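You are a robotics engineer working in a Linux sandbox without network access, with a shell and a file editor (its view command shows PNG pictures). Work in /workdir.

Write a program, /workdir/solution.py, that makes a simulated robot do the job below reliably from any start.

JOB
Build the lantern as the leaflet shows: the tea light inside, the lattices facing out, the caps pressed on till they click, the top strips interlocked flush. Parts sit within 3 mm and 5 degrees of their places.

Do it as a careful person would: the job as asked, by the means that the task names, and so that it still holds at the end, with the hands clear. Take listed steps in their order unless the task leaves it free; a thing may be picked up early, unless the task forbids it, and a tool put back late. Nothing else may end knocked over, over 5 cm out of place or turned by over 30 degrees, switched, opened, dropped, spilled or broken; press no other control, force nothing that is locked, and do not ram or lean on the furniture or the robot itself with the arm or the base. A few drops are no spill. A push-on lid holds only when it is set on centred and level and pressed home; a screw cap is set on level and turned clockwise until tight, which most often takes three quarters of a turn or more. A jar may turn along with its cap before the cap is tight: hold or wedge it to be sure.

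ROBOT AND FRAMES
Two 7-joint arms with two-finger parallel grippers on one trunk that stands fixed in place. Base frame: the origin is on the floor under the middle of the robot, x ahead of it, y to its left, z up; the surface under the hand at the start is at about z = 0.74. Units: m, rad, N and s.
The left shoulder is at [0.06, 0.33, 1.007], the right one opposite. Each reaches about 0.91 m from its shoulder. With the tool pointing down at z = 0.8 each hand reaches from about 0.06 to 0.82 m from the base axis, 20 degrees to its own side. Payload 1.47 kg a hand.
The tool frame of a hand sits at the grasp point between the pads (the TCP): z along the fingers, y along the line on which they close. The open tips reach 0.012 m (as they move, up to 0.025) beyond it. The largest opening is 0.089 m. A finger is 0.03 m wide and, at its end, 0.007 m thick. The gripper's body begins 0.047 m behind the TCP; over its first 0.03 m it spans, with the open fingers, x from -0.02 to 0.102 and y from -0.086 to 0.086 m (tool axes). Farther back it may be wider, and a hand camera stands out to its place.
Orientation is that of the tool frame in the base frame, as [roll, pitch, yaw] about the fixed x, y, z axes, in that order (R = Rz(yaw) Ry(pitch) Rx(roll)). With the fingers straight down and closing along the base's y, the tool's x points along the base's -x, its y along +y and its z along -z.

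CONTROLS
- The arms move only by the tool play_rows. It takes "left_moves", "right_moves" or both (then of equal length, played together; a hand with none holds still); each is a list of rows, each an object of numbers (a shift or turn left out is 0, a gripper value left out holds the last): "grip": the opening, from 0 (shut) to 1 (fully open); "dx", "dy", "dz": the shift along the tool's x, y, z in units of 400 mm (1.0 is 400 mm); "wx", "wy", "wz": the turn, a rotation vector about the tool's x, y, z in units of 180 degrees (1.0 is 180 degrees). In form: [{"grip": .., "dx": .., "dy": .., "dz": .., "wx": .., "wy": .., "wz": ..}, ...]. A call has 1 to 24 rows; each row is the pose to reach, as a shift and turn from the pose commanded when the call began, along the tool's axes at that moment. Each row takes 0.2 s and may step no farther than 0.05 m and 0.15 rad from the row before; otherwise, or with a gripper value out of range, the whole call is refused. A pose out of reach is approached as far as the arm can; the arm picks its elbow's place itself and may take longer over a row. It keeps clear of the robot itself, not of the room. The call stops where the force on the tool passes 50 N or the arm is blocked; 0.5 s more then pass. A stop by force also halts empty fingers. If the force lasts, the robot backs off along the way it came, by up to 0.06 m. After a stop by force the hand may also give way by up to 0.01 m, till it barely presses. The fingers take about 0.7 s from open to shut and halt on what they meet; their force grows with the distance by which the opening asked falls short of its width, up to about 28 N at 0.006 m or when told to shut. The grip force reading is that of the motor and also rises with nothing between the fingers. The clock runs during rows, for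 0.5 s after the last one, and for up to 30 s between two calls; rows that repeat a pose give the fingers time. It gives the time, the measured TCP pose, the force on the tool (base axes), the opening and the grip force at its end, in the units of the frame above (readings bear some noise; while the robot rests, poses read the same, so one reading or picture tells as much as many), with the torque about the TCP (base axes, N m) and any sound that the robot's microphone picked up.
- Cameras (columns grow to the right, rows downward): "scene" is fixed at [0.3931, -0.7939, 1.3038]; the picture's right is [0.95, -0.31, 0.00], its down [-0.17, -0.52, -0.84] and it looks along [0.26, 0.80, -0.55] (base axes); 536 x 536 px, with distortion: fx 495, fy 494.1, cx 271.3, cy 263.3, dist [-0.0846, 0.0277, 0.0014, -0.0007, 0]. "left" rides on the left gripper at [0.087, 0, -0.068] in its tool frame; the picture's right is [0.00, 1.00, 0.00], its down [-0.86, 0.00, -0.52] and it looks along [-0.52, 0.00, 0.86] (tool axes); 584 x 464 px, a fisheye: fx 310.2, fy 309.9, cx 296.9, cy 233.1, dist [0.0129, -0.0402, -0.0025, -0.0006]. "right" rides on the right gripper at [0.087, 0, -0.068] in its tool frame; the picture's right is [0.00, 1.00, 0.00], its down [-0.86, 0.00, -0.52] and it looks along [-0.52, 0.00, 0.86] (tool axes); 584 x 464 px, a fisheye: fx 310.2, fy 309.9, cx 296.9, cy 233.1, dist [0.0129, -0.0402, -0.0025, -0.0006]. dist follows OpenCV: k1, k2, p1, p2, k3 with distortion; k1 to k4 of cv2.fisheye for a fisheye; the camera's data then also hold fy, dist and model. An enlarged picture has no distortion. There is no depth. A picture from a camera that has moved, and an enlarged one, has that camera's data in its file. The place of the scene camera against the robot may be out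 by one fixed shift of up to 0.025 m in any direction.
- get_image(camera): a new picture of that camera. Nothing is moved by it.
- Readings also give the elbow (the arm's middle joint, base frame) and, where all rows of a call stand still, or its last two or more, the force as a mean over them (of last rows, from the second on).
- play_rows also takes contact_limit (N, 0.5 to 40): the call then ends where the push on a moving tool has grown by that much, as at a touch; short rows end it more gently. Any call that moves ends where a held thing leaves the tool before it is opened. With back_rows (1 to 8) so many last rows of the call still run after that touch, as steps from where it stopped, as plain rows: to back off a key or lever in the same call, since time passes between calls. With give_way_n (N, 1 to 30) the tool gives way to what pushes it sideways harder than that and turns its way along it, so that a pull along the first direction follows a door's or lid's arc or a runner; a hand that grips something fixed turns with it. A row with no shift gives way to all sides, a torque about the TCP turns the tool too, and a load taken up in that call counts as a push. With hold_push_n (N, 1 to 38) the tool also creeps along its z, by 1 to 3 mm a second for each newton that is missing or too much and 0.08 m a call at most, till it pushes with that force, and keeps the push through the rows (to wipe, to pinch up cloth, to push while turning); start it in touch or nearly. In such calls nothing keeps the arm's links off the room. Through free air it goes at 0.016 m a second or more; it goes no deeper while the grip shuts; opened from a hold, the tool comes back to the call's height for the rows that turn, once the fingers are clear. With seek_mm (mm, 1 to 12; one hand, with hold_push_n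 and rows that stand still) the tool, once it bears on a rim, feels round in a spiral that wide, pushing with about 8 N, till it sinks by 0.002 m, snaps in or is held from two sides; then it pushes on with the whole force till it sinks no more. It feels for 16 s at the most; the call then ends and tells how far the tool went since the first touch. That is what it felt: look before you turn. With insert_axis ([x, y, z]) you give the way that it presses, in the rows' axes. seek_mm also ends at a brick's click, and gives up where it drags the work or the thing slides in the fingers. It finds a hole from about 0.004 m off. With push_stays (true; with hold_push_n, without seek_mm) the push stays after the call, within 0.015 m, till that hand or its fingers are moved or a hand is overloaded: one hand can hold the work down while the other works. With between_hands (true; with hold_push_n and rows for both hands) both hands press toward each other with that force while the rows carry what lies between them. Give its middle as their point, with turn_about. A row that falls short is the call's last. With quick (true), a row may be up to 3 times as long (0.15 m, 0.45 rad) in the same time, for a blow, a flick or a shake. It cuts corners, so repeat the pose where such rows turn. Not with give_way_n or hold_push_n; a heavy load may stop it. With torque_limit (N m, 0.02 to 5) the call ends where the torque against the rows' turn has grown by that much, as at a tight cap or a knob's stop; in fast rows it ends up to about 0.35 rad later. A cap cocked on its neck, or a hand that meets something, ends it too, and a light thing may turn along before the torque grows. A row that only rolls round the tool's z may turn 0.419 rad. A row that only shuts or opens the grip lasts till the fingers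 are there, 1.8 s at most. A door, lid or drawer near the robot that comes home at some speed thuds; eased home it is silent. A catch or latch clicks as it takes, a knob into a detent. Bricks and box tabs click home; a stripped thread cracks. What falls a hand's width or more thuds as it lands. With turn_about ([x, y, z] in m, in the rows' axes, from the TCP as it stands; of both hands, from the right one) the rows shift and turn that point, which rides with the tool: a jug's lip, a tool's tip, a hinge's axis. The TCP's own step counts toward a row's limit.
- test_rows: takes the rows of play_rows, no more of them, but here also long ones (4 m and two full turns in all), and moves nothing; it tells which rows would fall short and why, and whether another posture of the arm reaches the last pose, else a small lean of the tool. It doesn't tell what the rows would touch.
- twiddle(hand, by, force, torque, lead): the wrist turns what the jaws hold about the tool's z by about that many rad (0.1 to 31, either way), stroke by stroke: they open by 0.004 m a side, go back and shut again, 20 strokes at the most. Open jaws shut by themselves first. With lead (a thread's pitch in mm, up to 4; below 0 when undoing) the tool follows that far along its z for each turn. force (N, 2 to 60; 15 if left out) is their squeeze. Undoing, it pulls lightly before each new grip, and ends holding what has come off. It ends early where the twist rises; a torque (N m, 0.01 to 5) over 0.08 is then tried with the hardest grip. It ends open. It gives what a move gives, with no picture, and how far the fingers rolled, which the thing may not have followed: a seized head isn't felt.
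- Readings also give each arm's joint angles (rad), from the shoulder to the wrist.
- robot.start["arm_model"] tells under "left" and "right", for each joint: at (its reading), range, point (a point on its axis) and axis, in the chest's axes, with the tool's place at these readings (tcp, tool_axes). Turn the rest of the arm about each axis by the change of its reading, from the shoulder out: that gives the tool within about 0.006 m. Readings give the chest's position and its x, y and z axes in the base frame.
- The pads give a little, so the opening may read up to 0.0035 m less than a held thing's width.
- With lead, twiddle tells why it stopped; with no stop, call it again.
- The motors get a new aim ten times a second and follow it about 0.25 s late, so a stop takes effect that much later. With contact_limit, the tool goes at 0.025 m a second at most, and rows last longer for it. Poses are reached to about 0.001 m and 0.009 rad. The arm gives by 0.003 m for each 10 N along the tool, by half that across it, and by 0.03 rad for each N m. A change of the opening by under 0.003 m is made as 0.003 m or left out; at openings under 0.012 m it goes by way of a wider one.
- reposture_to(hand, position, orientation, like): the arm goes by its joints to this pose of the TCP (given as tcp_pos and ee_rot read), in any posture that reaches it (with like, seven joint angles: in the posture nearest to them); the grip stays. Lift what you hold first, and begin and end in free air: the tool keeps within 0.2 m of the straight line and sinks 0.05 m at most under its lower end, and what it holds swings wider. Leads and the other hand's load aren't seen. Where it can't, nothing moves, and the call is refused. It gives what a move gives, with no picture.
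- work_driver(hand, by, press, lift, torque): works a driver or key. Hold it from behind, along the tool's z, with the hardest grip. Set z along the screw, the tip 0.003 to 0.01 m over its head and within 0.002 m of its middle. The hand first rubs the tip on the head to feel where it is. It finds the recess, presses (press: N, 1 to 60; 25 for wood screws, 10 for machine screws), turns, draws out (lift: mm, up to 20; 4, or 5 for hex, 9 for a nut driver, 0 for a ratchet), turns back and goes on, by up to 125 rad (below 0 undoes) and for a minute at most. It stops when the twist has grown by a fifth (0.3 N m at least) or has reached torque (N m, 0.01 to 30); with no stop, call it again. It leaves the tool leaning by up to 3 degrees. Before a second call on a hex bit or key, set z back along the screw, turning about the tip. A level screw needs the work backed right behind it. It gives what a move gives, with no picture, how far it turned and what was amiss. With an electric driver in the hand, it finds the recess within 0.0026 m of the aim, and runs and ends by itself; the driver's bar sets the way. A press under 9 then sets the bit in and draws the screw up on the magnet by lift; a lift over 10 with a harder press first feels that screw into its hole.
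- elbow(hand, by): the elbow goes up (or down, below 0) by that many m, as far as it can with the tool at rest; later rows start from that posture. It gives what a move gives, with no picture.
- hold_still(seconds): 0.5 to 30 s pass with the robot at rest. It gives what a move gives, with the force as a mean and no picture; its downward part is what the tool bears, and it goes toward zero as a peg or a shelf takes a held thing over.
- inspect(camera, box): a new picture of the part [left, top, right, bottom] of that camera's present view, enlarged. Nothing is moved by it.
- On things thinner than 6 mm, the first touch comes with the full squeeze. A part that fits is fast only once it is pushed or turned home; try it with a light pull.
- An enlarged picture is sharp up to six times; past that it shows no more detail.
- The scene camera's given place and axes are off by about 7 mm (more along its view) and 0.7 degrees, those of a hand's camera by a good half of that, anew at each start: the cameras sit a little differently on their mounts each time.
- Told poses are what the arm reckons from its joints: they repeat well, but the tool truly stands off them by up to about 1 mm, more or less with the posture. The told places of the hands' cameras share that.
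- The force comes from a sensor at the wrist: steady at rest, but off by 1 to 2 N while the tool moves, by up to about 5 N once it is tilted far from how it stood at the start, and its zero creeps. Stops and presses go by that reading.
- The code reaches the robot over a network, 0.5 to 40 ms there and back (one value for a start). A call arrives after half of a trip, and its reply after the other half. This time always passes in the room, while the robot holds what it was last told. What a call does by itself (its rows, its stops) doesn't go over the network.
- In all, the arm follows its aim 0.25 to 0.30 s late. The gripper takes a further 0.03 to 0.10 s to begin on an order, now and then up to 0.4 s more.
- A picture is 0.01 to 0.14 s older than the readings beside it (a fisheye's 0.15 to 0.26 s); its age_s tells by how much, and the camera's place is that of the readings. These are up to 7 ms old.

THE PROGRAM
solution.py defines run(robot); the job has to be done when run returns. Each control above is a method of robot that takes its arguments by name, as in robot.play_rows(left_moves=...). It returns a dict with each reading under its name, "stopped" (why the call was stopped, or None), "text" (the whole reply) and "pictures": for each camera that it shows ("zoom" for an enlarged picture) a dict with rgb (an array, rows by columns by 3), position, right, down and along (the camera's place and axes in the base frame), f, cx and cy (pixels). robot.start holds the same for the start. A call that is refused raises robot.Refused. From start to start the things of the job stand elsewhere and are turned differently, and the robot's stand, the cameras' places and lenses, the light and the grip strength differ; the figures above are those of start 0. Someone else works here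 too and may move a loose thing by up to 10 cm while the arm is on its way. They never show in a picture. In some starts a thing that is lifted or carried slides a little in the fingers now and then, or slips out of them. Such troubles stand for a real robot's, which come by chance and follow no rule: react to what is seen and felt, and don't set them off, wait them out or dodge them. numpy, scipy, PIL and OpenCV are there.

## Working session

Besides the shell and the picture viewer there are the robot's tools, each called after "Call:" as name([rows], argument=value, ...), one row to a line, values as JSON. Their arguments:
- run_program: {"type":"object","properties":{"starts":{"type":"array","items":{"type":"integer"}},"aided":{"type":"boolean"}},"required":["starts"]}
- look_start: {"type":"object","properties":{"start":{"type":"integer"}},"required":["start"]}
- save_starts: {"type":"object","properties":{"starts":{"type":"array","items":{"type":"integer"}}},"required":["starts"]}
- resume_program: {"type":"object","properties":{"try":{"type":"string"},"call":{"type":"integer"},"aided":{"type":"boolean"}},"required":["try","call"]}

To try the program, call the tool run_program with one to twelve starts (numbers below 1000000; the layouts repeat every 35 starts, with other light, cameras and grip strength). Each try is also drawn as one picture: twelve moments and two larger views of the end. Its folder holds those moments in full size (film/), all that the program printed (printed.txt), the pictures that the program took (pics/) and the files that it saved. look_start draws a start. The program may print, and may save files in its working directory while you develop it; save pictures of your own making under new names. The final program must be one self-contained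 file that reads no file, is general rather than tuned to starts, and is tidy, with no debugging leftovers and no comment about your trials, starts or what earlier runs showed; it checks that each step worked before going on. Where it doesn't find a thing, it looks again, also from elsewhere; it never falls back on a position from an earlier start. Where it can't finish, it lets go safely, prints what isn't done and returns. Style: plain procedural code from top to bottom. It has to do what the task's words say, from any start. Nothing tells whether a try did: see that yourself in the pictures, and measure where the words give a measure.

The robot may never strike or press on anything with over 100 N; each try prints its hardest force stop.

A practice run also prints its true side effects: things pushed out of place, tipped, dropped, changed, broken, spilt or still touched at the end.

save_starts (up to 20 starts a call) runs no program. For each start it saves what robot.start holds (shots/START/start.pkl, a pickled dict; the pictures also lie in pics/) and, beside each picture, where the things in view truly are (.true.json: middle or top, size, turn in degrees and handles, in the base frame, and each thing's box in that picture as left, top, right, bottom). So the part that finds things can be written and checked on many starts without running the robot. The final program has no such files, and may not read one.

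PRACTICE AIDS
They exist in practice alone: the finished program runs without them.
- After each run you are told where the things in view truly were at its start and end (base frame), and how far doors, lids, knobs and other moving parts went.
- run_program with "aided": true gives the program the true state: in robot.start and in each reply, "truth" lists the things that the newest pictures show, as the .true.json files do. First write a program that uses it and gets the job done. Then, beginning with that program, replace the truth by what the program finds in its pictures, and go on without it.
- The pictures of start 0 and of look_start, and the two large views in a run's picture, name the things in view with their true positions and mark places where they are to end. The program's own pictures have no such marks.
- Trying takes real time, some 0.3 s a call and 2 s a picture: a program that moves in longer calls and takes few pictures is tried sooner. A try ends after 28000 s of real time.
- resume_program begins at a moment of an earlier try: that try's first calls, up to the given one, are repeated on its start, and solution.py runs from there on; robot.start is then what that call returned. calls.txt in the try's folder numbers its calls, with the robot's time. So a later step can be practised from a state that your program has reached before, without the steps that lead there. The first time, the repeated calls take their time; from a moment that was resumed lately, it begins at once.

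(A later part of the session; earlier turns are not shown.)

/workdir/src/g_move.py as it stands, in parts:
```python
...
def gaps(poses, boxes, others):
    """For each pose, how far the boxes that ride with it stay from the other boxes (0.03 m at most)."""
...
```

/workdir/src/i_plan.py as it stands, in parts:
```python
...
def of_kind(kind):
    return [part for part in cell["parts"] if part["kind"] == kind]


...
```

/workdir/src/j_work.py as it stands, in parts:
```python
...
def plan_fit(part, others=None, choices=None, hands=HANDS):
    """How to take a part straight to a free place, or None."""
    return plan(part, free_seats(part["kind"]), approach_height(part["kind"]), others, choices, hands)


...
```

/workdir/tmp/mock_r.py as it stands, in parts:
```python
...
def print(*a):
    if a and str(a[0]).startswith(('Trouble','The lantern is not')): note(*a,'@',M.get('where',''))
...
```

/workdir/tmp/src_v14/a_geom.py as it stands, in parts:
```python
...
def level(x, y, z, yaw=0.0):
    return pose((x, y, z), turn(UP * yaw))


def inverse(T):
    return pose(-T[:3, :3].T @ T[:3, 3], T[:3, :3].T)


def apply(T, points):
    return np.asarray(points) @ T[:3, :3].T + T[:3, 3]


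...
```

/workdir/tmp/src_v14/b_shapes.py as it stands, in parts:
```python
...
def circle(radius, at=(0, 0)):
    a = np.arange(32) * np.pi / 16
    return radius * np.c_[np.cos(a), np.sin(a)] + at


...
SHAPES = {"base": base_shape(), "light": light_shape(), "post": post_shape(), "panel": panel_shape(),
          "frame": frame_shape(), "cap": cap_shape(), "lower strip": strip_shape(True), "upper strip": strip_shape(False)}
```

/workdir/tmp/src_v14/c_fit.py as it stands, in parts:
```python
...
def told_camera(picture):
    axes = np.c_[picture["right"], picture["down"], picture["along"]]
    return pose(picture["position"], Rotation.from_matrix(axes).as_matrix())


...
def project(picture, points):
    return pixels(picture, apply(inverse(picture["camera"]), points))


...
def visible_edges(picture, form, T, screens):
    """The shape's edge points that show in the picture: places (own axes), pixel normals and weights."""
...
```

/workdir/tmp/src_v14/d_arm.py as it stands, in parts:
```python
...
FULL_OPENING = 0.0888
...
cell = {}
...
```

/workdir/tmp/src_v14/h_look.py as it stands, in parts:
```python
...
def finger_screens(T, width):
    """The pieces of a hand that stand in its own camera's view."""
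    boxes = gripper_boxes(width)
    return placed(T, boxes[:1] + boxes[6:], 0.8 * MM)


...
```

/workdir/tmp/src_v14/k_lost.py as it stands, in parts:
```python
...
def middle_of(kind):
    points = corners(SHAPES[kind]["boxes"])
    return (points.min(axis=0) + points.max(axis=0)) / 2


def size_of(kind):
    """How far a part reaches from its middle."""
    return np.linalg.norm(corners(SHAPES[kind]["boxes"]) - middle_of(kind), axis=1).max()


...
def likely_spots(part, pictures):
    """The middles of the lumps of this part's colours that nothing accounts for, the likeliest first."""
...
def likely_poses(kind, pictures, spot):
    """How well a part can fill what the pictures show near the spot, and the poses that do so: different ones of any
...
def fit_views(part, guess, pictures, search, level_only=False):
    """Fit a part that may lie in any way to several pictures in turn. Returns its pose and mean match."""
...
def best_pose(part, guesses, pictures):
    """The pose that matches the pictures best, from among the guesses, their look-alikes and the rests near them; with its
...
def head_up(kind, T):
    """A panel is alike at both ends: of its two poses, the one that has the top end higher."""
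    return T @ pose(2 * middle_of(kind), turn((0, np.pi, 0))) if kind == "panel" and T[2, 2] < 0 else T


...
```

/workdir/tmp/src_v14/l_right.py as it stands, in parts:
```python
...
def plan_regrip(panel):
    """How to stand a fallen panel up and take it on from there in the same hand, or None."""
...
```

View /workdir/tmp/v.png

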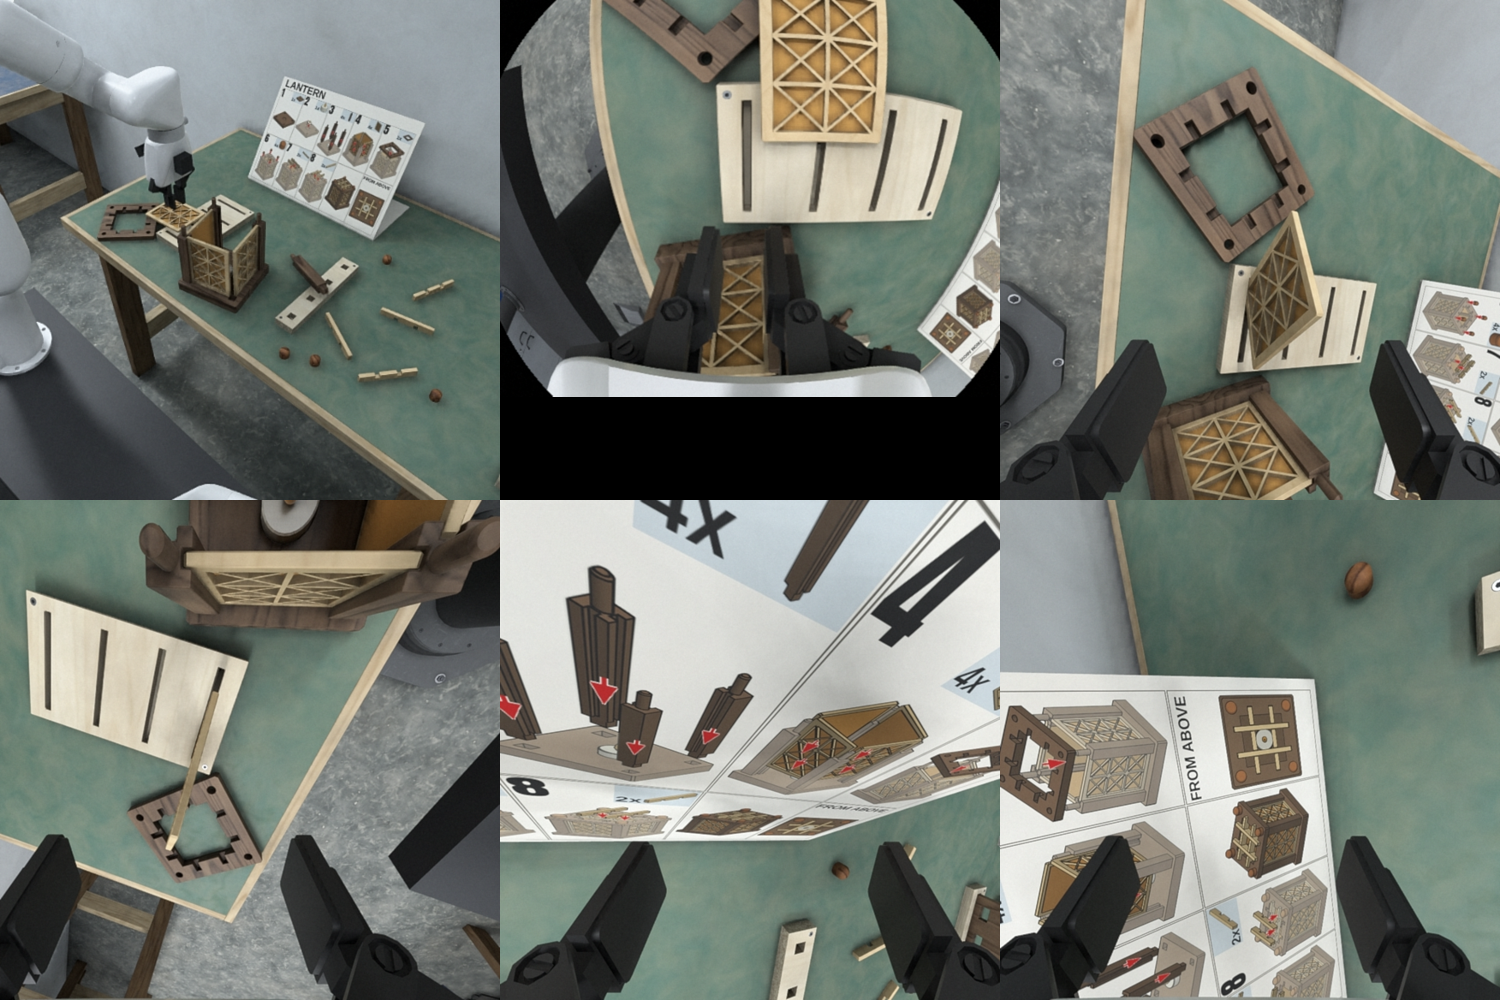

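```bash
cd /workdir && cat tmp/base.py | head -40; sed -n 1,100p src/k_lost.py; sed -n 130,248p src/h_look.py; ls runs/073_start17511/pics | grep png | tail -48 | tr '\n' ' '
```

```text
import numpy as np, cv2, pickle
from scipy.spatial.transform import Rotation as Rot

def down(yaw=0.0, pitch=0.0):
    return Rot.from_euler('z', yaw).as_matrix() @ Rot.from_euler('y', -pitch).as_matrix() @ np.diag([-1., 1., -1.])

S = {}
def pose(h):
    r = S['r']
    return np.array(r[h+'_tcp_pos']), Rot.from_euler('xyz', r[h+'_ee_rot']).as_matrix()

def move(robot, h, p, R, grip=None, step=0.04, **kw):
    while True:
        p0, R0 = pose(h)
        d = R0.T @ (np.array(p) - p0); w = Rot.from_matrix(R0.T @ R).as_rotvec()
        n = int(max(1, np.ceil(np.linalg.norm(d)/step), np.ceil(np.linalg.norm(w)/0.14)))
        rows = []
        for k in range(1, min(n, 24)+1):
            f = k/n
            row = dict(zip(['dx','dy','dz','wx','wy','wz'], map(float, [*(d*f/0.4), *(w*f/np.pi)])))
            if grip is not None: row['grip'] = grip
            rows.append(row)
        S['r'] = robot.play_rows(**{h+'_moves': rows}, **kw)
        if n <= 24 or S['r']['stopped']: return S['r']

CAM = np.array([0.087, 0, -0.068]); ALONG = np.array([-0.5173, 0, 0.8558])
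def project(c, P):
    P = np.atleast_2d(P) - c['position']
    x, y, z = P @ c['right'], P @ c['down'], P @ c['along']
    if c.get('model') == 'fisheye':
        r = np.hypot(x, y) + 1e-12; t = np.arctan2(r, z); k = c['dist']
        td = t*(1+k[0]*t**2+k[1]*t**4+k[2]*t**6+k[3]*t**8)
        return np.c_[c['cx']+c['f']*td*x/r, c['cy']+c['fy']*td*y/r]
    return np.c_[c['cx']+c['f']*x/z, c['cy']+c['f']*y/z]

def cam_now(robot, h):
    c = dict(robot.start['pictures'][h]); p, R = pose(h)
    c['position'] = p + R @ CAM; c['along'] = R @ ALONG; c['right'] = R[:, 1]; c['down'] = np.cross(c['along'], c['right'])
    return c



# ---------------------------------------------------------------- finding a part that has gone astray

COLOUR_LOW, COLOUR_STEP, COLOUR_BINS = np.array([-0.3, -1.0, -2.4]), np.array([0.04, 0.04, 0.2]), (40, 40, 20)
VOXEL = 4 * MM
OTHER_STRIP = {"lower strip": "upper strip", "upper strip": "lower strip"}
STRIP_OVER = pose(UP * 16 * MM, turn((np.pi, 0, 0)))


def sight_lines(picture):
    """The directions in which every second pixel looks."""
    rows, columns = np.indices(picture["rgb"].shape[:2])[:, ::2, ::2]
    offsets = np.dstack([columns - picture["cx"], rows - picture["cy"]])
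    angles = np.linspace(0, 1.2, 200)
    radii = pixels(picture, np.c_[np.sin(angles), 0 * angles, np.cos(angles)])[:, 0] - picture["cx"]
    angle = np.interp(np.linalg.norm(offsets, axis=2), radii, angles)
    return np.dstack([unit(offsets) * np.sin(angle)[..., None], np.cos(angle)]) @ picture["camera"][:3, :3].T


def expected_view(picture):
    """What every second pixel should show, by all that is known: its distance, and a mask for each name of a thing."""
    eye, rays = picture["camera"][:3, 3], sight_lines(picture)
    depth = (cell["table"] - eye[2]) / np.minimum(rays[..., 2], -0.01)
    labels = on_table(eye + depth[..., None] * rays, 0).astype(int)
    things = [(k, [B]) for k, B in enumerate(cell["fixtures"])] + [("hand", placed(np.eye(4), picture["screens"], 0.004))]
    things += [(part["kind"].split()[-1], solid(part)) for part in cell["parts"] if not part.get("lost")]
    names = ["beyond", "table"] + list({name: None for name, _ in things})
    for name, boxes in things:
        for T, half in boxes:
            way = T[:3, 3] - eye
            cone = rays @ way > np.sqrt(way @ way - half @ half) if way @ way > half @ half else np.ones_like(depth, bool)
            hits = ray_hits(eye, rays[cone], T, half)
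            labels[cone] = np.where(hits < depth[cone], names.index(name), labels[cone])
            depth[cone] = np.minimum(hits, depth[cone])
    return depth, {name: labels == k for k, name in enumerate(names) if name != "hand"}


def colour_bins(picture):
    bins = np.clip((tints(picture)[::2, ::2, [0, 2, 3]] - COLOUR_LOW) / COLOUR_STEP, 0, np.array(COLOUR_BINS) - 1)
    return np.ravel_multi_index(np.moveaxis(bins.astype(int), -1, 0), COLOUR_BINS)


def learn_colours(pictures):
    """For each name of a thing, how common each colour is on it."""
    counts = {}
    for picture in pictures:
        bins = colour_bins(picture)
        for name, mask in expected_view(picture)[1].items():
            counts[name] = counts.get(name, 0) + np.bincount(bins[ndimage.binary_erosion(mask)], minlength=np.prod(COLOUR_BINS))
    return {name: ndimage.gaussian_filter(count.reshape(COLOUR_BINS) / max(count.sum(), 1), (0.8, 0.8, 1.6)).ravel()
            for name, count in counts.items()}


def evidence(kind, pictures, points):
    """For points in space, from 1 if all pictures show this kind's colours there in place of the expected ones, to -1.
    The colours of the latest survey are expected too (the racks' emptied holes), if the part is too small to have tinged them."""
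    own, latest = cell["colours"][kind.split()[-1]] + 5e-5, cell["latest colours"] if kind in SMALL else {}
    total, count = np.zeros(points.shape[:-1]), np.zeros(points.shape[:-1])
    for picture in pictures:
        (depth, masks), bins = expected_view(picture), colour_bins(picture)
        votes, counted = np.zeros(depth.shape), np.zeros(depth.shape)
        for name, mask in masks.items():
            usual = (cell["colours"][name] + latest.get(name, cell["colours"][name])) / 2
            vote = np.clip(np.log(own[bins] / (usual[bins] + 2e-5)) / 2.5, -1, 1)
            inner = ndimage.binary_erosion(mask, iterations=2)
            votes += np.where(inner, vote, np.minimum(vote, 0.2)) * mask
            counted += mask * (0.3 if name == "beyond" else 1.0)
        votes *= np.where(votes < 0, 2, 1)
        for slab in (slice(k, k + 10) for k in range(0, len(points), 10)):
            local = apply(inverse(picture["camera"]), points[slab])
            uv = pixels(picture, local)
            shown = inside(picture, uv) & (local[..., 2] > 0.45 * np.linalg.norm(local, axis=-1))
            column, row = np.round(uv[shown] / 2).astype(int).T
            distance = np.linalg.norm(local[shown], axis=1)
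            weight = counted[row, column] * (distance < depth[row, column]) * (0.3 / distance) ** 2
            total[slab][shown] += weight * votes[row, column]
            count[slab][shown] += weight
    return np.maximum((total - 0.2) / (count + 0.5), -1)


def grid(low, high, step):
    return np.stack(np.meshgrid(*(np.arange(a, b, step) for a, b in zip(low, high)), indexing="ij"), axis=-1)


def middle_of(kind):
    points = corners(SHAPES[kind]["boxes"])
    return (points.min(axis=0) + points.max(axis=0)) / 2


def size_of(kind):
    """How far a part reaches from its middle."""
    return np.linalg.norm(corners(SHAPES[kind]["boxes"]) - middle_of(kind), axis=1).max()


def body_points(kind, count=120):
    """Points spread through a part's solid, about its middle."""
    boxes, random = SHAPES[kind]["boxes"], np.random.default_rng(0)
    volumes = np.array([half.prod() for _, half in boxes])
    chosen = random.choice(len(boxes), count, p=volumes / volumes.sum())
    return T, match


def trace(*a):
    pass


def showing(part, pictures):
    """The pictures that have the part in view, the nearest first."""
    middle = corners(solid(part)).mean(0)
    return sorted((picture for picture in pictures if inside(picture, project(picture, middle), 40)),
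                  key=lambda picture: np.linalg.norm(picture["camera"][:3, 3] - middle))


def tell_notches(part, pictures):
    """Weigh up whether a strip's notches face up or down. Returns whether that changed the belief."""
    if not part["kind"].endswith("strip"):
        return False
    for picture in showing(part, pictures)[:6]:
        screens = screens_for(picture, part)
        T, _ = fit_shape(picture, SHAPES[part["kind"]], part["pose"], (1.5, 1.5, 0.5, 0.2, 0.2, 1), screens, search=False)
        for kind, sign in (("lower strip", 1), ("upper strip", -1)):
            tried, _ = fit_shape(picture, SHAPES[kind], T, (0.7, 0.7, 0.3, 0.1, 0.1, 0.3), screens, search=False)
            points, normals, weights = visible_edges(picture, SHAPES[kind], tried, screens)
            if len(points):
                part["notches"] = part.get("notches", 0) + sign * (edges_found(picture, apply(tried, points), normals) - 0.6) @ weights
    before, part["kind"] = part["kind"], "lower strip" if part.get("notches", 0) >= 0 else "upper strip"
    print("  side", part["kind"], round(part.get("notches", 0)))
    return part["kind"] != before


def groove_votes(post, picture):
    """For each face of the post: above 0 if the picture shows a dark groove along it, below 0 if it shows none."""
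    screens, eye, votes = screens_for(picture, post), picture["camera"][:3, 3], np.zeros(4)
    T, _ = fit_shape(picture, SHAPES["post"], post["pose"], (1.5, 1.5, 0.5, 0.2, 0.2, 1), screens, search=False)
    grey = np.log(picture["rgb"].astype(np.float32).mean(2) + 8)
    z, y = np.mgrid[120:18:-2.0, -8:8.1:0.5]
    for k in range(4):
        face = T @ level(0, 0, 0, k * np.pi / 2)
        points = apply(face, np.dstack([np.full_like(y, 11), y, z]) * MM)
        uv, sight = project(picture, points), unit(eye - points[25, 16]) @ face[:3, :3]
        rows = (inside(picture, uv) & ~hidden(eye, points.reshape(-1, 3), screens).reshape(y.shape)).all(axis=1)
        if sight[0] > max(0.1, 0.58 * abs(sight[1])) and rows.sum() >= 12:
            profile = np.median(from_above(picture, grey, points, 0)[rows], axis=0)
            darker = min(profile[:7].mean(), profile[-7:].mean()) - profile[9:-9].min()
            width = abs(np.linalg.det([uv[25, -1] - uv[25, 0], unit(uv[30, 16] - uv[20, 16])]))
            votes[k] = np.clip((darker - 0.21) / 0.1, -1 if width > 9 else 0, 2)
    return votes


def tell_grooves(post, pictures):
    """Find which way a post's grooves face; where the pictures leave a doubt, look at the faces in question."""
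    votes = sum((groove_votes(post, picture) for picture in showing(post, pictures)), np.zeros(4))
    for attempt in range(4):
        margins = votes[:2] - votes[2:]
        print("  grooves", votes)
        if abs(margins).min() >= 1.9:
            break
        face = np.argmin(abs(margins))
        outward = post["pose"][:3, :3] @ turn(UP * (face * np.pi / 2 + 0.5 * (-1) ** attempt))[:, 0]
        outward *= np.sign(3 * outward[2] + (-outward[0] if attempt < 2 else outward[0]))
        hand = view_from(apply(post["pose"], UP * 0.08), 0.24, -outward - UP * 0.9)
        votes += 2 * groove_votes(post, look(hand, corners(solid(post))))
    post["pose"] = post["pose"] @ level(0, 0, 0, np.argmax(votes + np.roll(votes, -1)) * np.pi / 2)
    print("  post", np.argmax(votes + np.roll(votes, -1)))


def roughness(panel, side, pictures):
    """How full of edges the pictures show points on that face of a panel."""
    points = apply(panel["pose"], np.array([(x, 3.2 * side, z) for x in range(-36, 37, 6) for z in range(24, 112, 6)]) * MM)
    values = []
    for picture in pictures:
        eye, uv = picture["camera"][:3, 3], project(picture, points)
        shown = inside(picture, uv) & (unit(eye - points) @ panel["pose"][:3, 1] * side > 0.3)
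        column, row = uv[shown & ~hidden(eye, points, screens_for(picture, panel))].astype(int).T
        if "roughness" not in picture:
            picture["roughness"] = cv2.GaussianBlur(sum(directed_edges(picture)), (0, 0), 1.2)
        values.append(picture["roughness"][row, column])
    return np.concatenate(values)


def lattice_vote(panel, pictures):
    """Above 0 if the lattice, which is full of edges, is on the panel's front and the smooth paper on its back; else below 0."""
    front, back = (roughness(panel, side, pictures) - 0.57 for side in (-1, 1))
    print("  lattice", round(front.sum()), len(front), round(back.sum()), len(back), 0.57)
    return (front.sum() - back.sum()) / (len(front) + len(back) + 100)


def tell_lattice(panel, pictures):
    """Find which side of a panel has the lattice; where the pictures leave a doubt, look at its faces."""
    vote = lattice_vote(panel, pictures)
    for outward in (-panel["pose"][:3, 1], panel["pose"][:3, 1]):
        if abs(vote) < 0.13 and outward[2] > -0.3:
            hand = view_from(apply(panel["pose"], UP * 0.09), 0.24, -outward - UP * 0.9)
            vote += lattice_vote(panel, [look(hand, corners(solid(panel)))])
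    if vote < 0:
        panel["pose"] = panel["pose"] @ level(0, 0, 0, np.pi)


def view_from(point, distance, wanted, hands=HANDS):
    """Bring a camera to look at the point, as nearly along the wanted direction as the arms allow. Returns the hand."""
    options = []
    for hand in hands:
        mount = cell["mount"][hand]
        poses = np.array([aim((0, 0, 0), yaw, lean * np.array([np.cos(way), np.sin(way)]))
                          for yaw in np.arange(24) * np.pi / 12 for lean in (0.0, 0.2, 0.4, 0.6) for way in np.arange(8) * np.pi / 4])
        cameras = poses @ mount
        poses = shifted(poses, point - distance * cameras[:, :3, 2] - cameras[:, :3, 3])
        moves = np.linalg.norm(poses[:, :3] - cell["command"][hand][:3], axis=(1, 2))
        eases = ease(hand, poses)
        scores = 0.1 * np.minimum(eases, 1) - np.linalg.norm(cameras[:, :3, 2] - unit(np.array(wanted)), axis=1) - 0.05 * moves
        options += [(score, hand, T) for score, T, e in zip(scores, poses, eases) if e > 0.1]
    others = obstacles()
    screens = [B for B in others if gaps([pose(point)], [box(*[-1, 1] * 3)], [B])[0] > 0.008]
    for _, hand, T in sorted(options, key=lambda option: -option[0]):
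        if room(hand, [T], FULL_OPENING, others)[0] > 0.02 and not hidden((T @ cell["mount"][hand])[:3, 3], point[None], screens)[0]:
            travel(hand, T, FULL_OPENING)
            return hand
    raise Trouble("no place to look from")
286_zoom.png 292_zoom.png 295_zoom.png 303_zoom.png 305_zoom.png 312_zoom.png 315_zoom.png 323_zoom.png 325_zoom.png 331_zoom.png 334_zoom.png 336_zoom.png 344_zoom.png 346_zoom.png 349_right.png 351_right.png 353_right.png 355_right.png 358_right.png 360_right.png 362_right.png 364_right.png 367_left.png 369_left.png 371_left.png 373_left.png 375_left.png 378_left.png 380_left.png 382_left.png 384_zoom.png 386_zoom.png 388_zoom.png 391_zoom.png 394_left.png 396_zoom.png 398_zoom.png 400_left.png 402_left.png 404_zoom.png 406_zoom.png 408_left.png 411_left.png 413_zoom.png 415_zoom.png 417_left.png 419_zoom.png 422_zoom.png 
```

```bash
cd /workdir && cat > tmp/t83.py <<'E'
import glob,pickle,sys,json,numpy as np
from PIL import Image
for _f in sorted(glob.glob('src/*.py')): exec(compile(open(_f).read(),_f,'exec'))
np.set_printoptions(precision=3,suppress=True,linewidth=170)
cell.update(pickle.load(open('runs/077_start17511/snap_0046.pkl','rb')))
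cell['reading']=[q for n,a,q in pickle.load(open('runs/077_start17511/log.pkl','rb')) if 'left_tcp_pos' in q][-1]
P=[p for p in of_kind('panel') if 'seat' not in p][0]; P['lost']=True
def load(name,hand):
    d='runs/073_start17511/pics/'+name
    pic=json.load(open(d+'.json')); pic={k:(np.array(v) if isinstance(v,list) else v) for k,v in pic.items()}
    pic['rgb']=np.array(Image.open(d+'.png').convert('RGB'))
    if 'zoom' not in name:
        for k in ('fy','dist','model'): pic.setdefault(k,cell['lens'][hand][k])
        pic['camera']=told_camera(pic)@cell['camera_fix'][hand]
        pic['tool']=told_camera(pic)@inverse(cell['mount'][hand]); pic['screens']=finger_screens(pic['tool'],FULL_OPENING)
    else:
        pic['camera']=told_camera(pic); pic['screens']=[]
    return pic
sv=[load('%d_right'%k,'right') for k in (349,351,353,355,358,360,362,364)]+[load('%d_left'%k,'left') for k in (367,369,371,373,375,378,380,382)]
close=[load('%d_zoom'%k,'left') for k in (384,386,388,391)]
spots=likely_spots(P,sv)
top,poses=likely_poses('panel',sv,spots[0]); print(poses[0])
spot=apply(poses[0],middle_of('panel'))
guesses=[poses[0]]+likely_poses('panel',close+sv,spot)[1]
T,w=best_pose(P,guesses,close); print(w); print(T, apply(T,middle_of('panel')))
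pickle.dump(T,open('tmp/tipped.pkl','wb'))
out=Image.new('RGB',(1600,800))
for k,pic in enumerate(close+[load(n,'left') for n in ('394_left','404_zoom','413_zoom','419_zoom')]):
    im=pic['rgb'].copy()
    if k<4:
        p,n,wt=visible_edges(pic,SHAPES['panel'],T,[])
        for u in project(pic,apply(T,p)): cv2.circle(im,(int(u[0]),int(u[1])),1,(255,0,0),-1)
    i=Image.fromarray(im); i.thumbnail((400,400)); out.paste(i,((k%4)*400,(k//4)*400))
out.save('tmp/v.png')
E
python tmp/t83.py
```

```text
  spots [[0.474, 0.371, 0.824], [0.494, 0.369, 0.935], [0.484, 0.117, 0.868]] [37.934  9.153  6.839]
  filling 0.27 6
[[ 0.027  0.999  0.045  0.472]
 [ 0.755  0.009 -0.656  0.408]
 [-0.655  0.052 -0.753  0.869]
 [ 0.     0.     0.     1.   ]]
  filling 0.07 12
  fits [0.735 0.718 0.714 0.705 0.667 0.638 0.627 0.627] 0.74
0.7353572529625947
[[-0.089  0.995  0.051  0.477]
 [ 0.648  0.019  0.761  0.312]
 [ 0.756  0.101 -0.647  0.866]
 [ 0.     0.     0.     1.   ]] [0.48  0.359 0.826]
```

View /workdir/tmp/v.png

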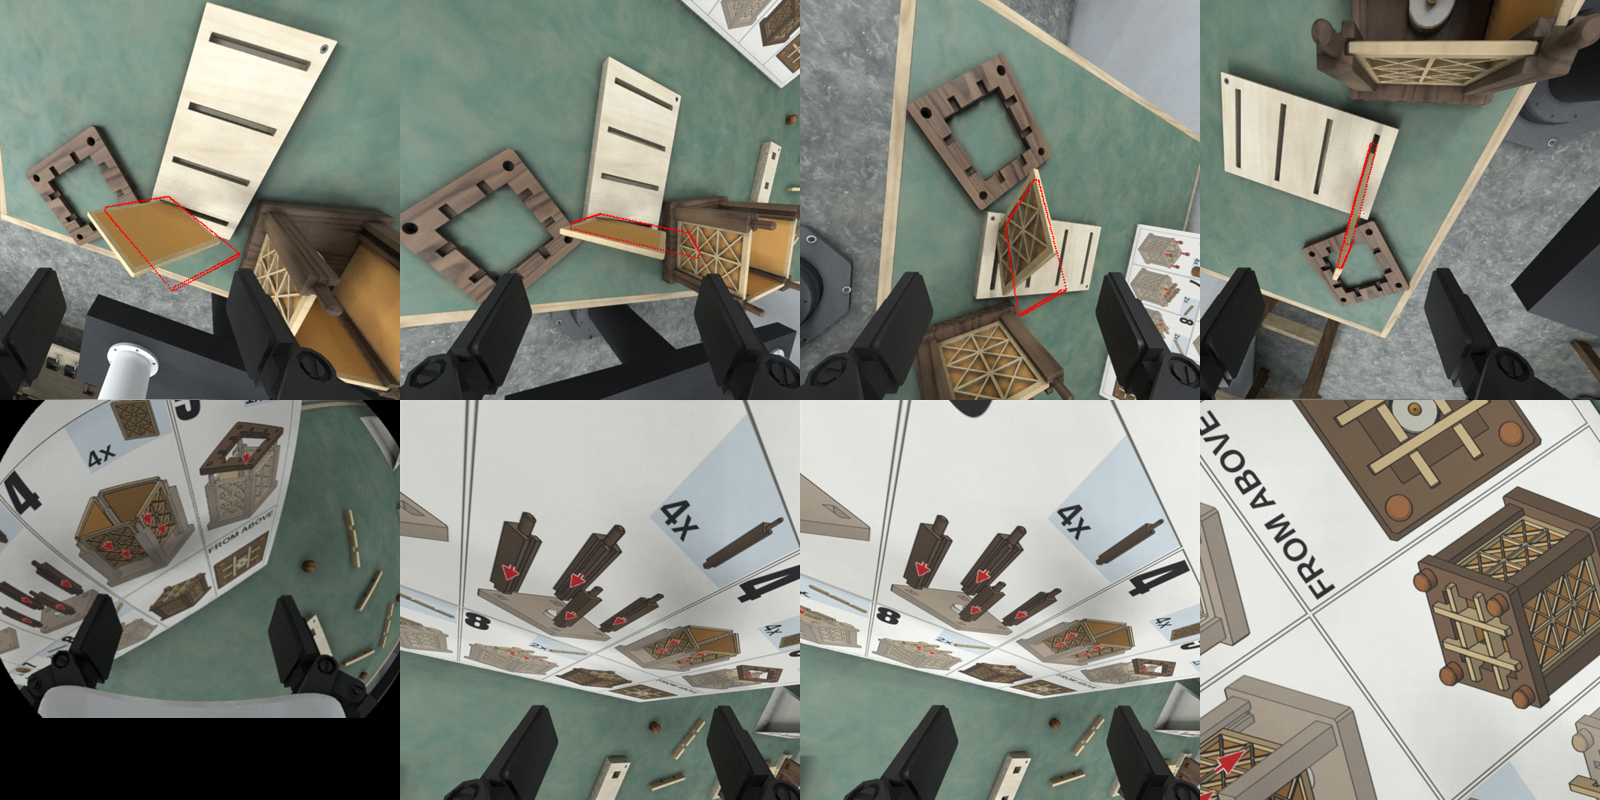

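```bash
cd /workdir && sed -i "s/pic\['camera'\]=told_camera(pic); pic\['screens'\]=\[\]/pic['camera']=told_camera(pic)@cell['camera_fix'][hand]; pic['screens']=[]/" tmp/t83.py && python - <<'E'
s=open('/workdir/tmp/t83.py').read()
s=s.replace("T,w=best_pose","for g in guesses: print('  g',apply(g,middle_of('panel')),g[:3,2],round(fit_views(P,g,close,True)[1],2))\nT,w=best_pose")
s=s.replace("close=[load('%d_zoom'%k,'left') for k in (384,386,388,391)]","close=[load('%d_zoom'%k,h) for k,h in zip((384,386,388,391),sys.argv[1].split(','))]")
open('/workdir/tmp/t83.py','w').write(s)
E
python tmp/t83.py left,left,left,left; sed -n 338,349p runs/073_start17511/calls.txt; cat runs/073_start17511/pics/38[468]_zoom.json runs/073_start17511/pics/391_zoom.json
```

```text
  spots [[0.474, 0.371, 0.824], [0.494, 0.369, 0.935], [0.484, 0.117, 0.868]] [37.934  9.153  6.839]
  filling 0.27 6
[[ 0.027  0.999  0.045  0.472]
 [ 0.755  0.009 -0.656  0.408]
 [-0.655  0.052 -0.753  0.869]
 [ 0.     0.     0.     1.   ]]
  filling 0.33 5
  g [0.475 0.367 0.822] [ 0.045 -0.656 -0.753] 0.98
  g [0.474 0.371 0.822] [ 0.079 -0.608 -0.79 ] 0.98
  g [0.475 0.367 0.82 ] [-0.066  0.643  0.763] 0.98
  g [0.473 0.366 0.803] [0. 0. 1.] 0.58
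  g [0.473 0.376 0.789] [ 0.029 -1.     0.   ] 0.59
  g [0.537 0.313 0.744] [0.909 0.417 0.   ] 0.23
  fits [0.848 0.848 0.848 0.848 0.847 0.847 0.846 0.846] 0.85
0.8478238713118511
[[ 0.057  0.996  0.064  0.469]
 [ 0.764 -0.002 -0.645  0.409]
 [-0.642  0.086 -0.762  0.869]
 [ 0.     0.     0.     1.   ]] [0.473 0.369 0.822]
338 766.8 s play_rows
339 766.8 s get_image
340 783.0 s play_rows
341 783.1 s inspect
342 785.3 s play_rows
343 785.4 s inspect
344 790.4 s play_rows
345 790.5 s inspect
346 795.9 s play_rows
347 798.1 s play_rows
348 798.1 s inspect
349 811.1 s play_rows
{"position": [0.5969, 0.3657, 1.0349], "right": [0.2572, -0.9474, -0.1904], "down": [-0.8273, -0.3177, 0.4634], "along": [-0.4995, 0.0383, -0.8655], "f": 313.6, "cx": 227.2, "cy": 335.4, "age_s": 0.214}{"position": [0.5046, 0.5018, 1.0317], "right": [0.1495, -0.8594, 0.489], "down": [-0.9808, -0.0666, 0.183], "along": [-0.1247, -0.507, -0.8529], "f": 318.3, "cx": 324.8, "cy": 342.5, "age_s": 0.207}{"position": [0.3485, 0.4062, 1.0324], "right": [0.859, 0.1505, 0.4894], "down": [0.0695, -0.9812, 0.1798], "along": [0.5072, -0.1204, -0.8533], "f": 318.9, "cx": 327.1, "cy": 340.5, "age_s": 0.213}{"position": [0.4646, 0.2527, 1.0352], "right": [-0.9455, -0.2593, -0.1966], "down": [-0.3227, 0.826, 0.4622], "along": [0.0425, 0.5004, -0.8647], "f": 312.5, "cx": 225.1, "cy": 335.4, "age_s": 0.213}
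```

View /workdir/tmp/v.png

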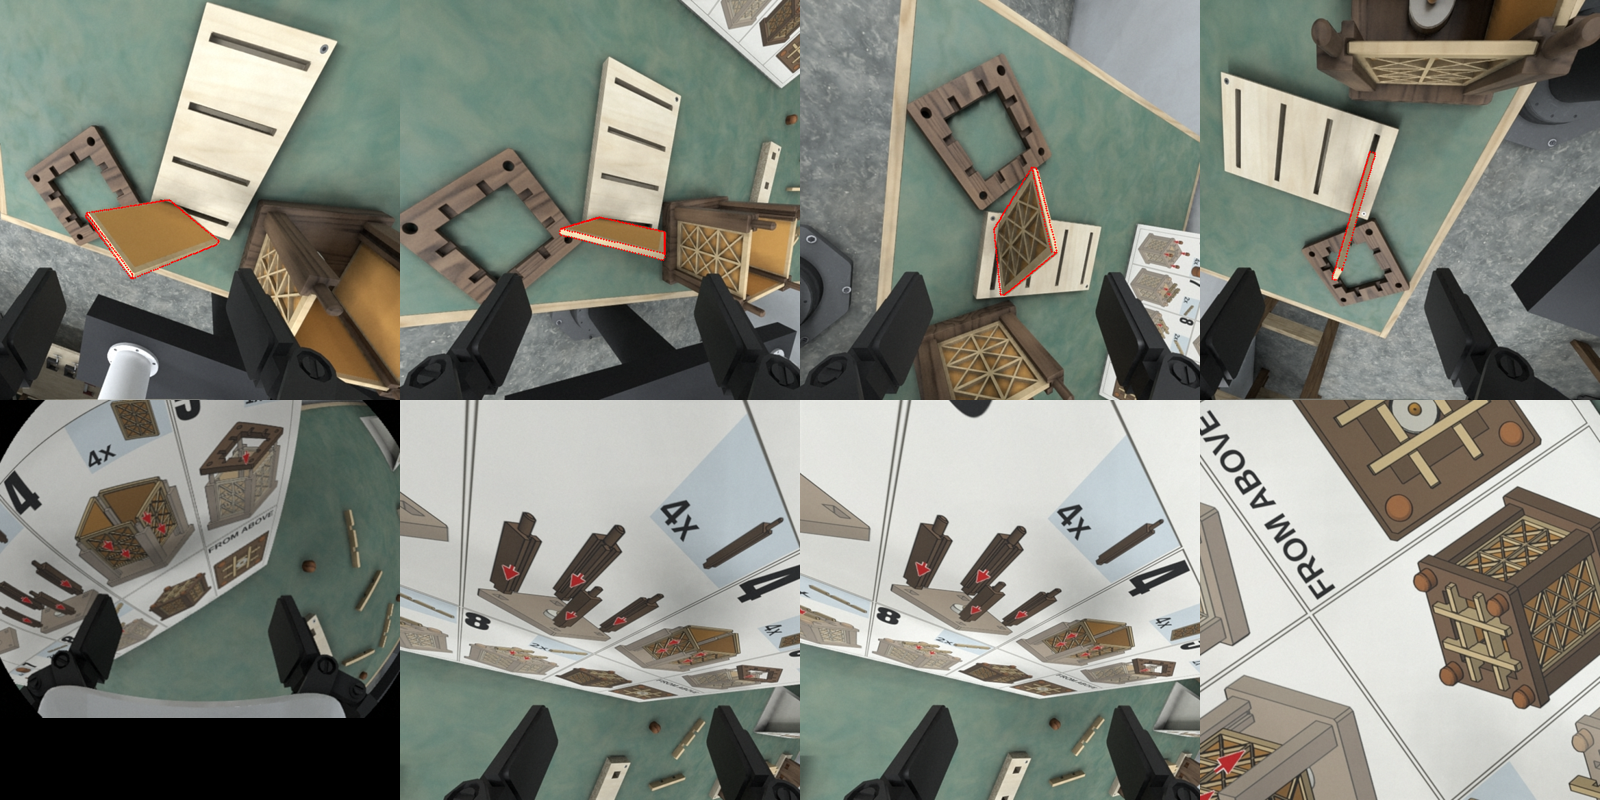

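```bash
cd /workdir && cat > tmp/t84.py <<'E'
exec(open('tmp/t83.py').read().split("spots=likely_spots")[0].replace("sys.argv[1]","'left,left,left,left'"))
print([ (B[0][:3,3],B[1]) for B in cell['leaflet']])
for names in (('394_left','396_zoom','398_zoom','400_left'),('402_left','404_zoom','406_zoom','408_left'),('411_left','413_zoom','415_zoom','417_left')):
    cl=[load(n,'left') for n in names]
    # the point that all look at
    A=sum(np.eye(3)-np.outer(p['camera'][:3,2],p['camera'][:3,2]) for p in cl if 'tool' in p)
    sp=[p['camera'][:3,3]+p['camera'][:3,2]*(0.2+0.6*size_of('panel')) for p in cl if 'tool' in p]
    spot=np.mean(sp,axis=0); print(sp)
    g=likely_poses('panel',sv,spot)[1][:1]+likely_poses('panel',cl+sv,spot)[1]
    T,w=best_pose(P,g,cl); print(w,apply(T,middle_of('panel')),T[2,:3],gaps([T],SHAPES['panel']['boxes'],cell['leaflet']))
T=head_up('panel',pickle.load(open('tmp/tipped.pkl','rb')))
for flip in (0,np.pi):
    P.update(pose=T@level(0,0,0,flip),lost=False)
    r=plan_fit(P); print('fit',r and (r['hand'],r['grasp']['cost']))
    r=plan_regrip(P); print('regrip',r and (r['hand'],r['grasp']['cost']))
E
python tmp/t84.py
```

```text
[(array([0.91 , 0.196, 0.856]), array([0.03 , 0.212, 0.15 ])), (array([0.942, 0.195, 0.801]), array([0.059, 0.212, 0.06 ]))]
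[array([0.865, 0.071, 0.794]), array([0.864, 0.072, 0.791])]
  filling -0.15 26
  filling -0.21 43
  fits [0.231 0.224 0.212 0.208 0.183 0.179 0.136 0.128] 0.23
0.23294923781785504 [0.854 0.103 0.816] [0.446 0.569 0.691] [-0.02]
[array([0.865, 0.07 , 0.817]), array([0.865, 0.07 , 0.815])]
  filling -0.19 41
  filling -0.21 43
  fits [0.545 0.269 0.05  0.05  0.05  0.05  0.05  0.043] 0.54
0.5449639007416724 [0.847 0.095 0.802] [0.    0.001 1.   ] [-0.038]
[array([0.861, 0.076, 0.825]), array([0.861, 0.075, 0.823])]
  filling -0.14 27
  filling -0.2 43
  fits [ 0.104  0.05   0.05   0.05   0.05   0.05  -0.093 -0.102] 0.1
0.10360889326718548 [0.871 0.09  0.799] [-0.606  0.703 -0.371] [-0.056]
fit ('left', np.float64(-0.0))
regrip ('left', np.float64(0.17542857142857143))
fit ('left', np.float64(-0.0))
regrip ('left', np.float64(0.17542857142857143))
```

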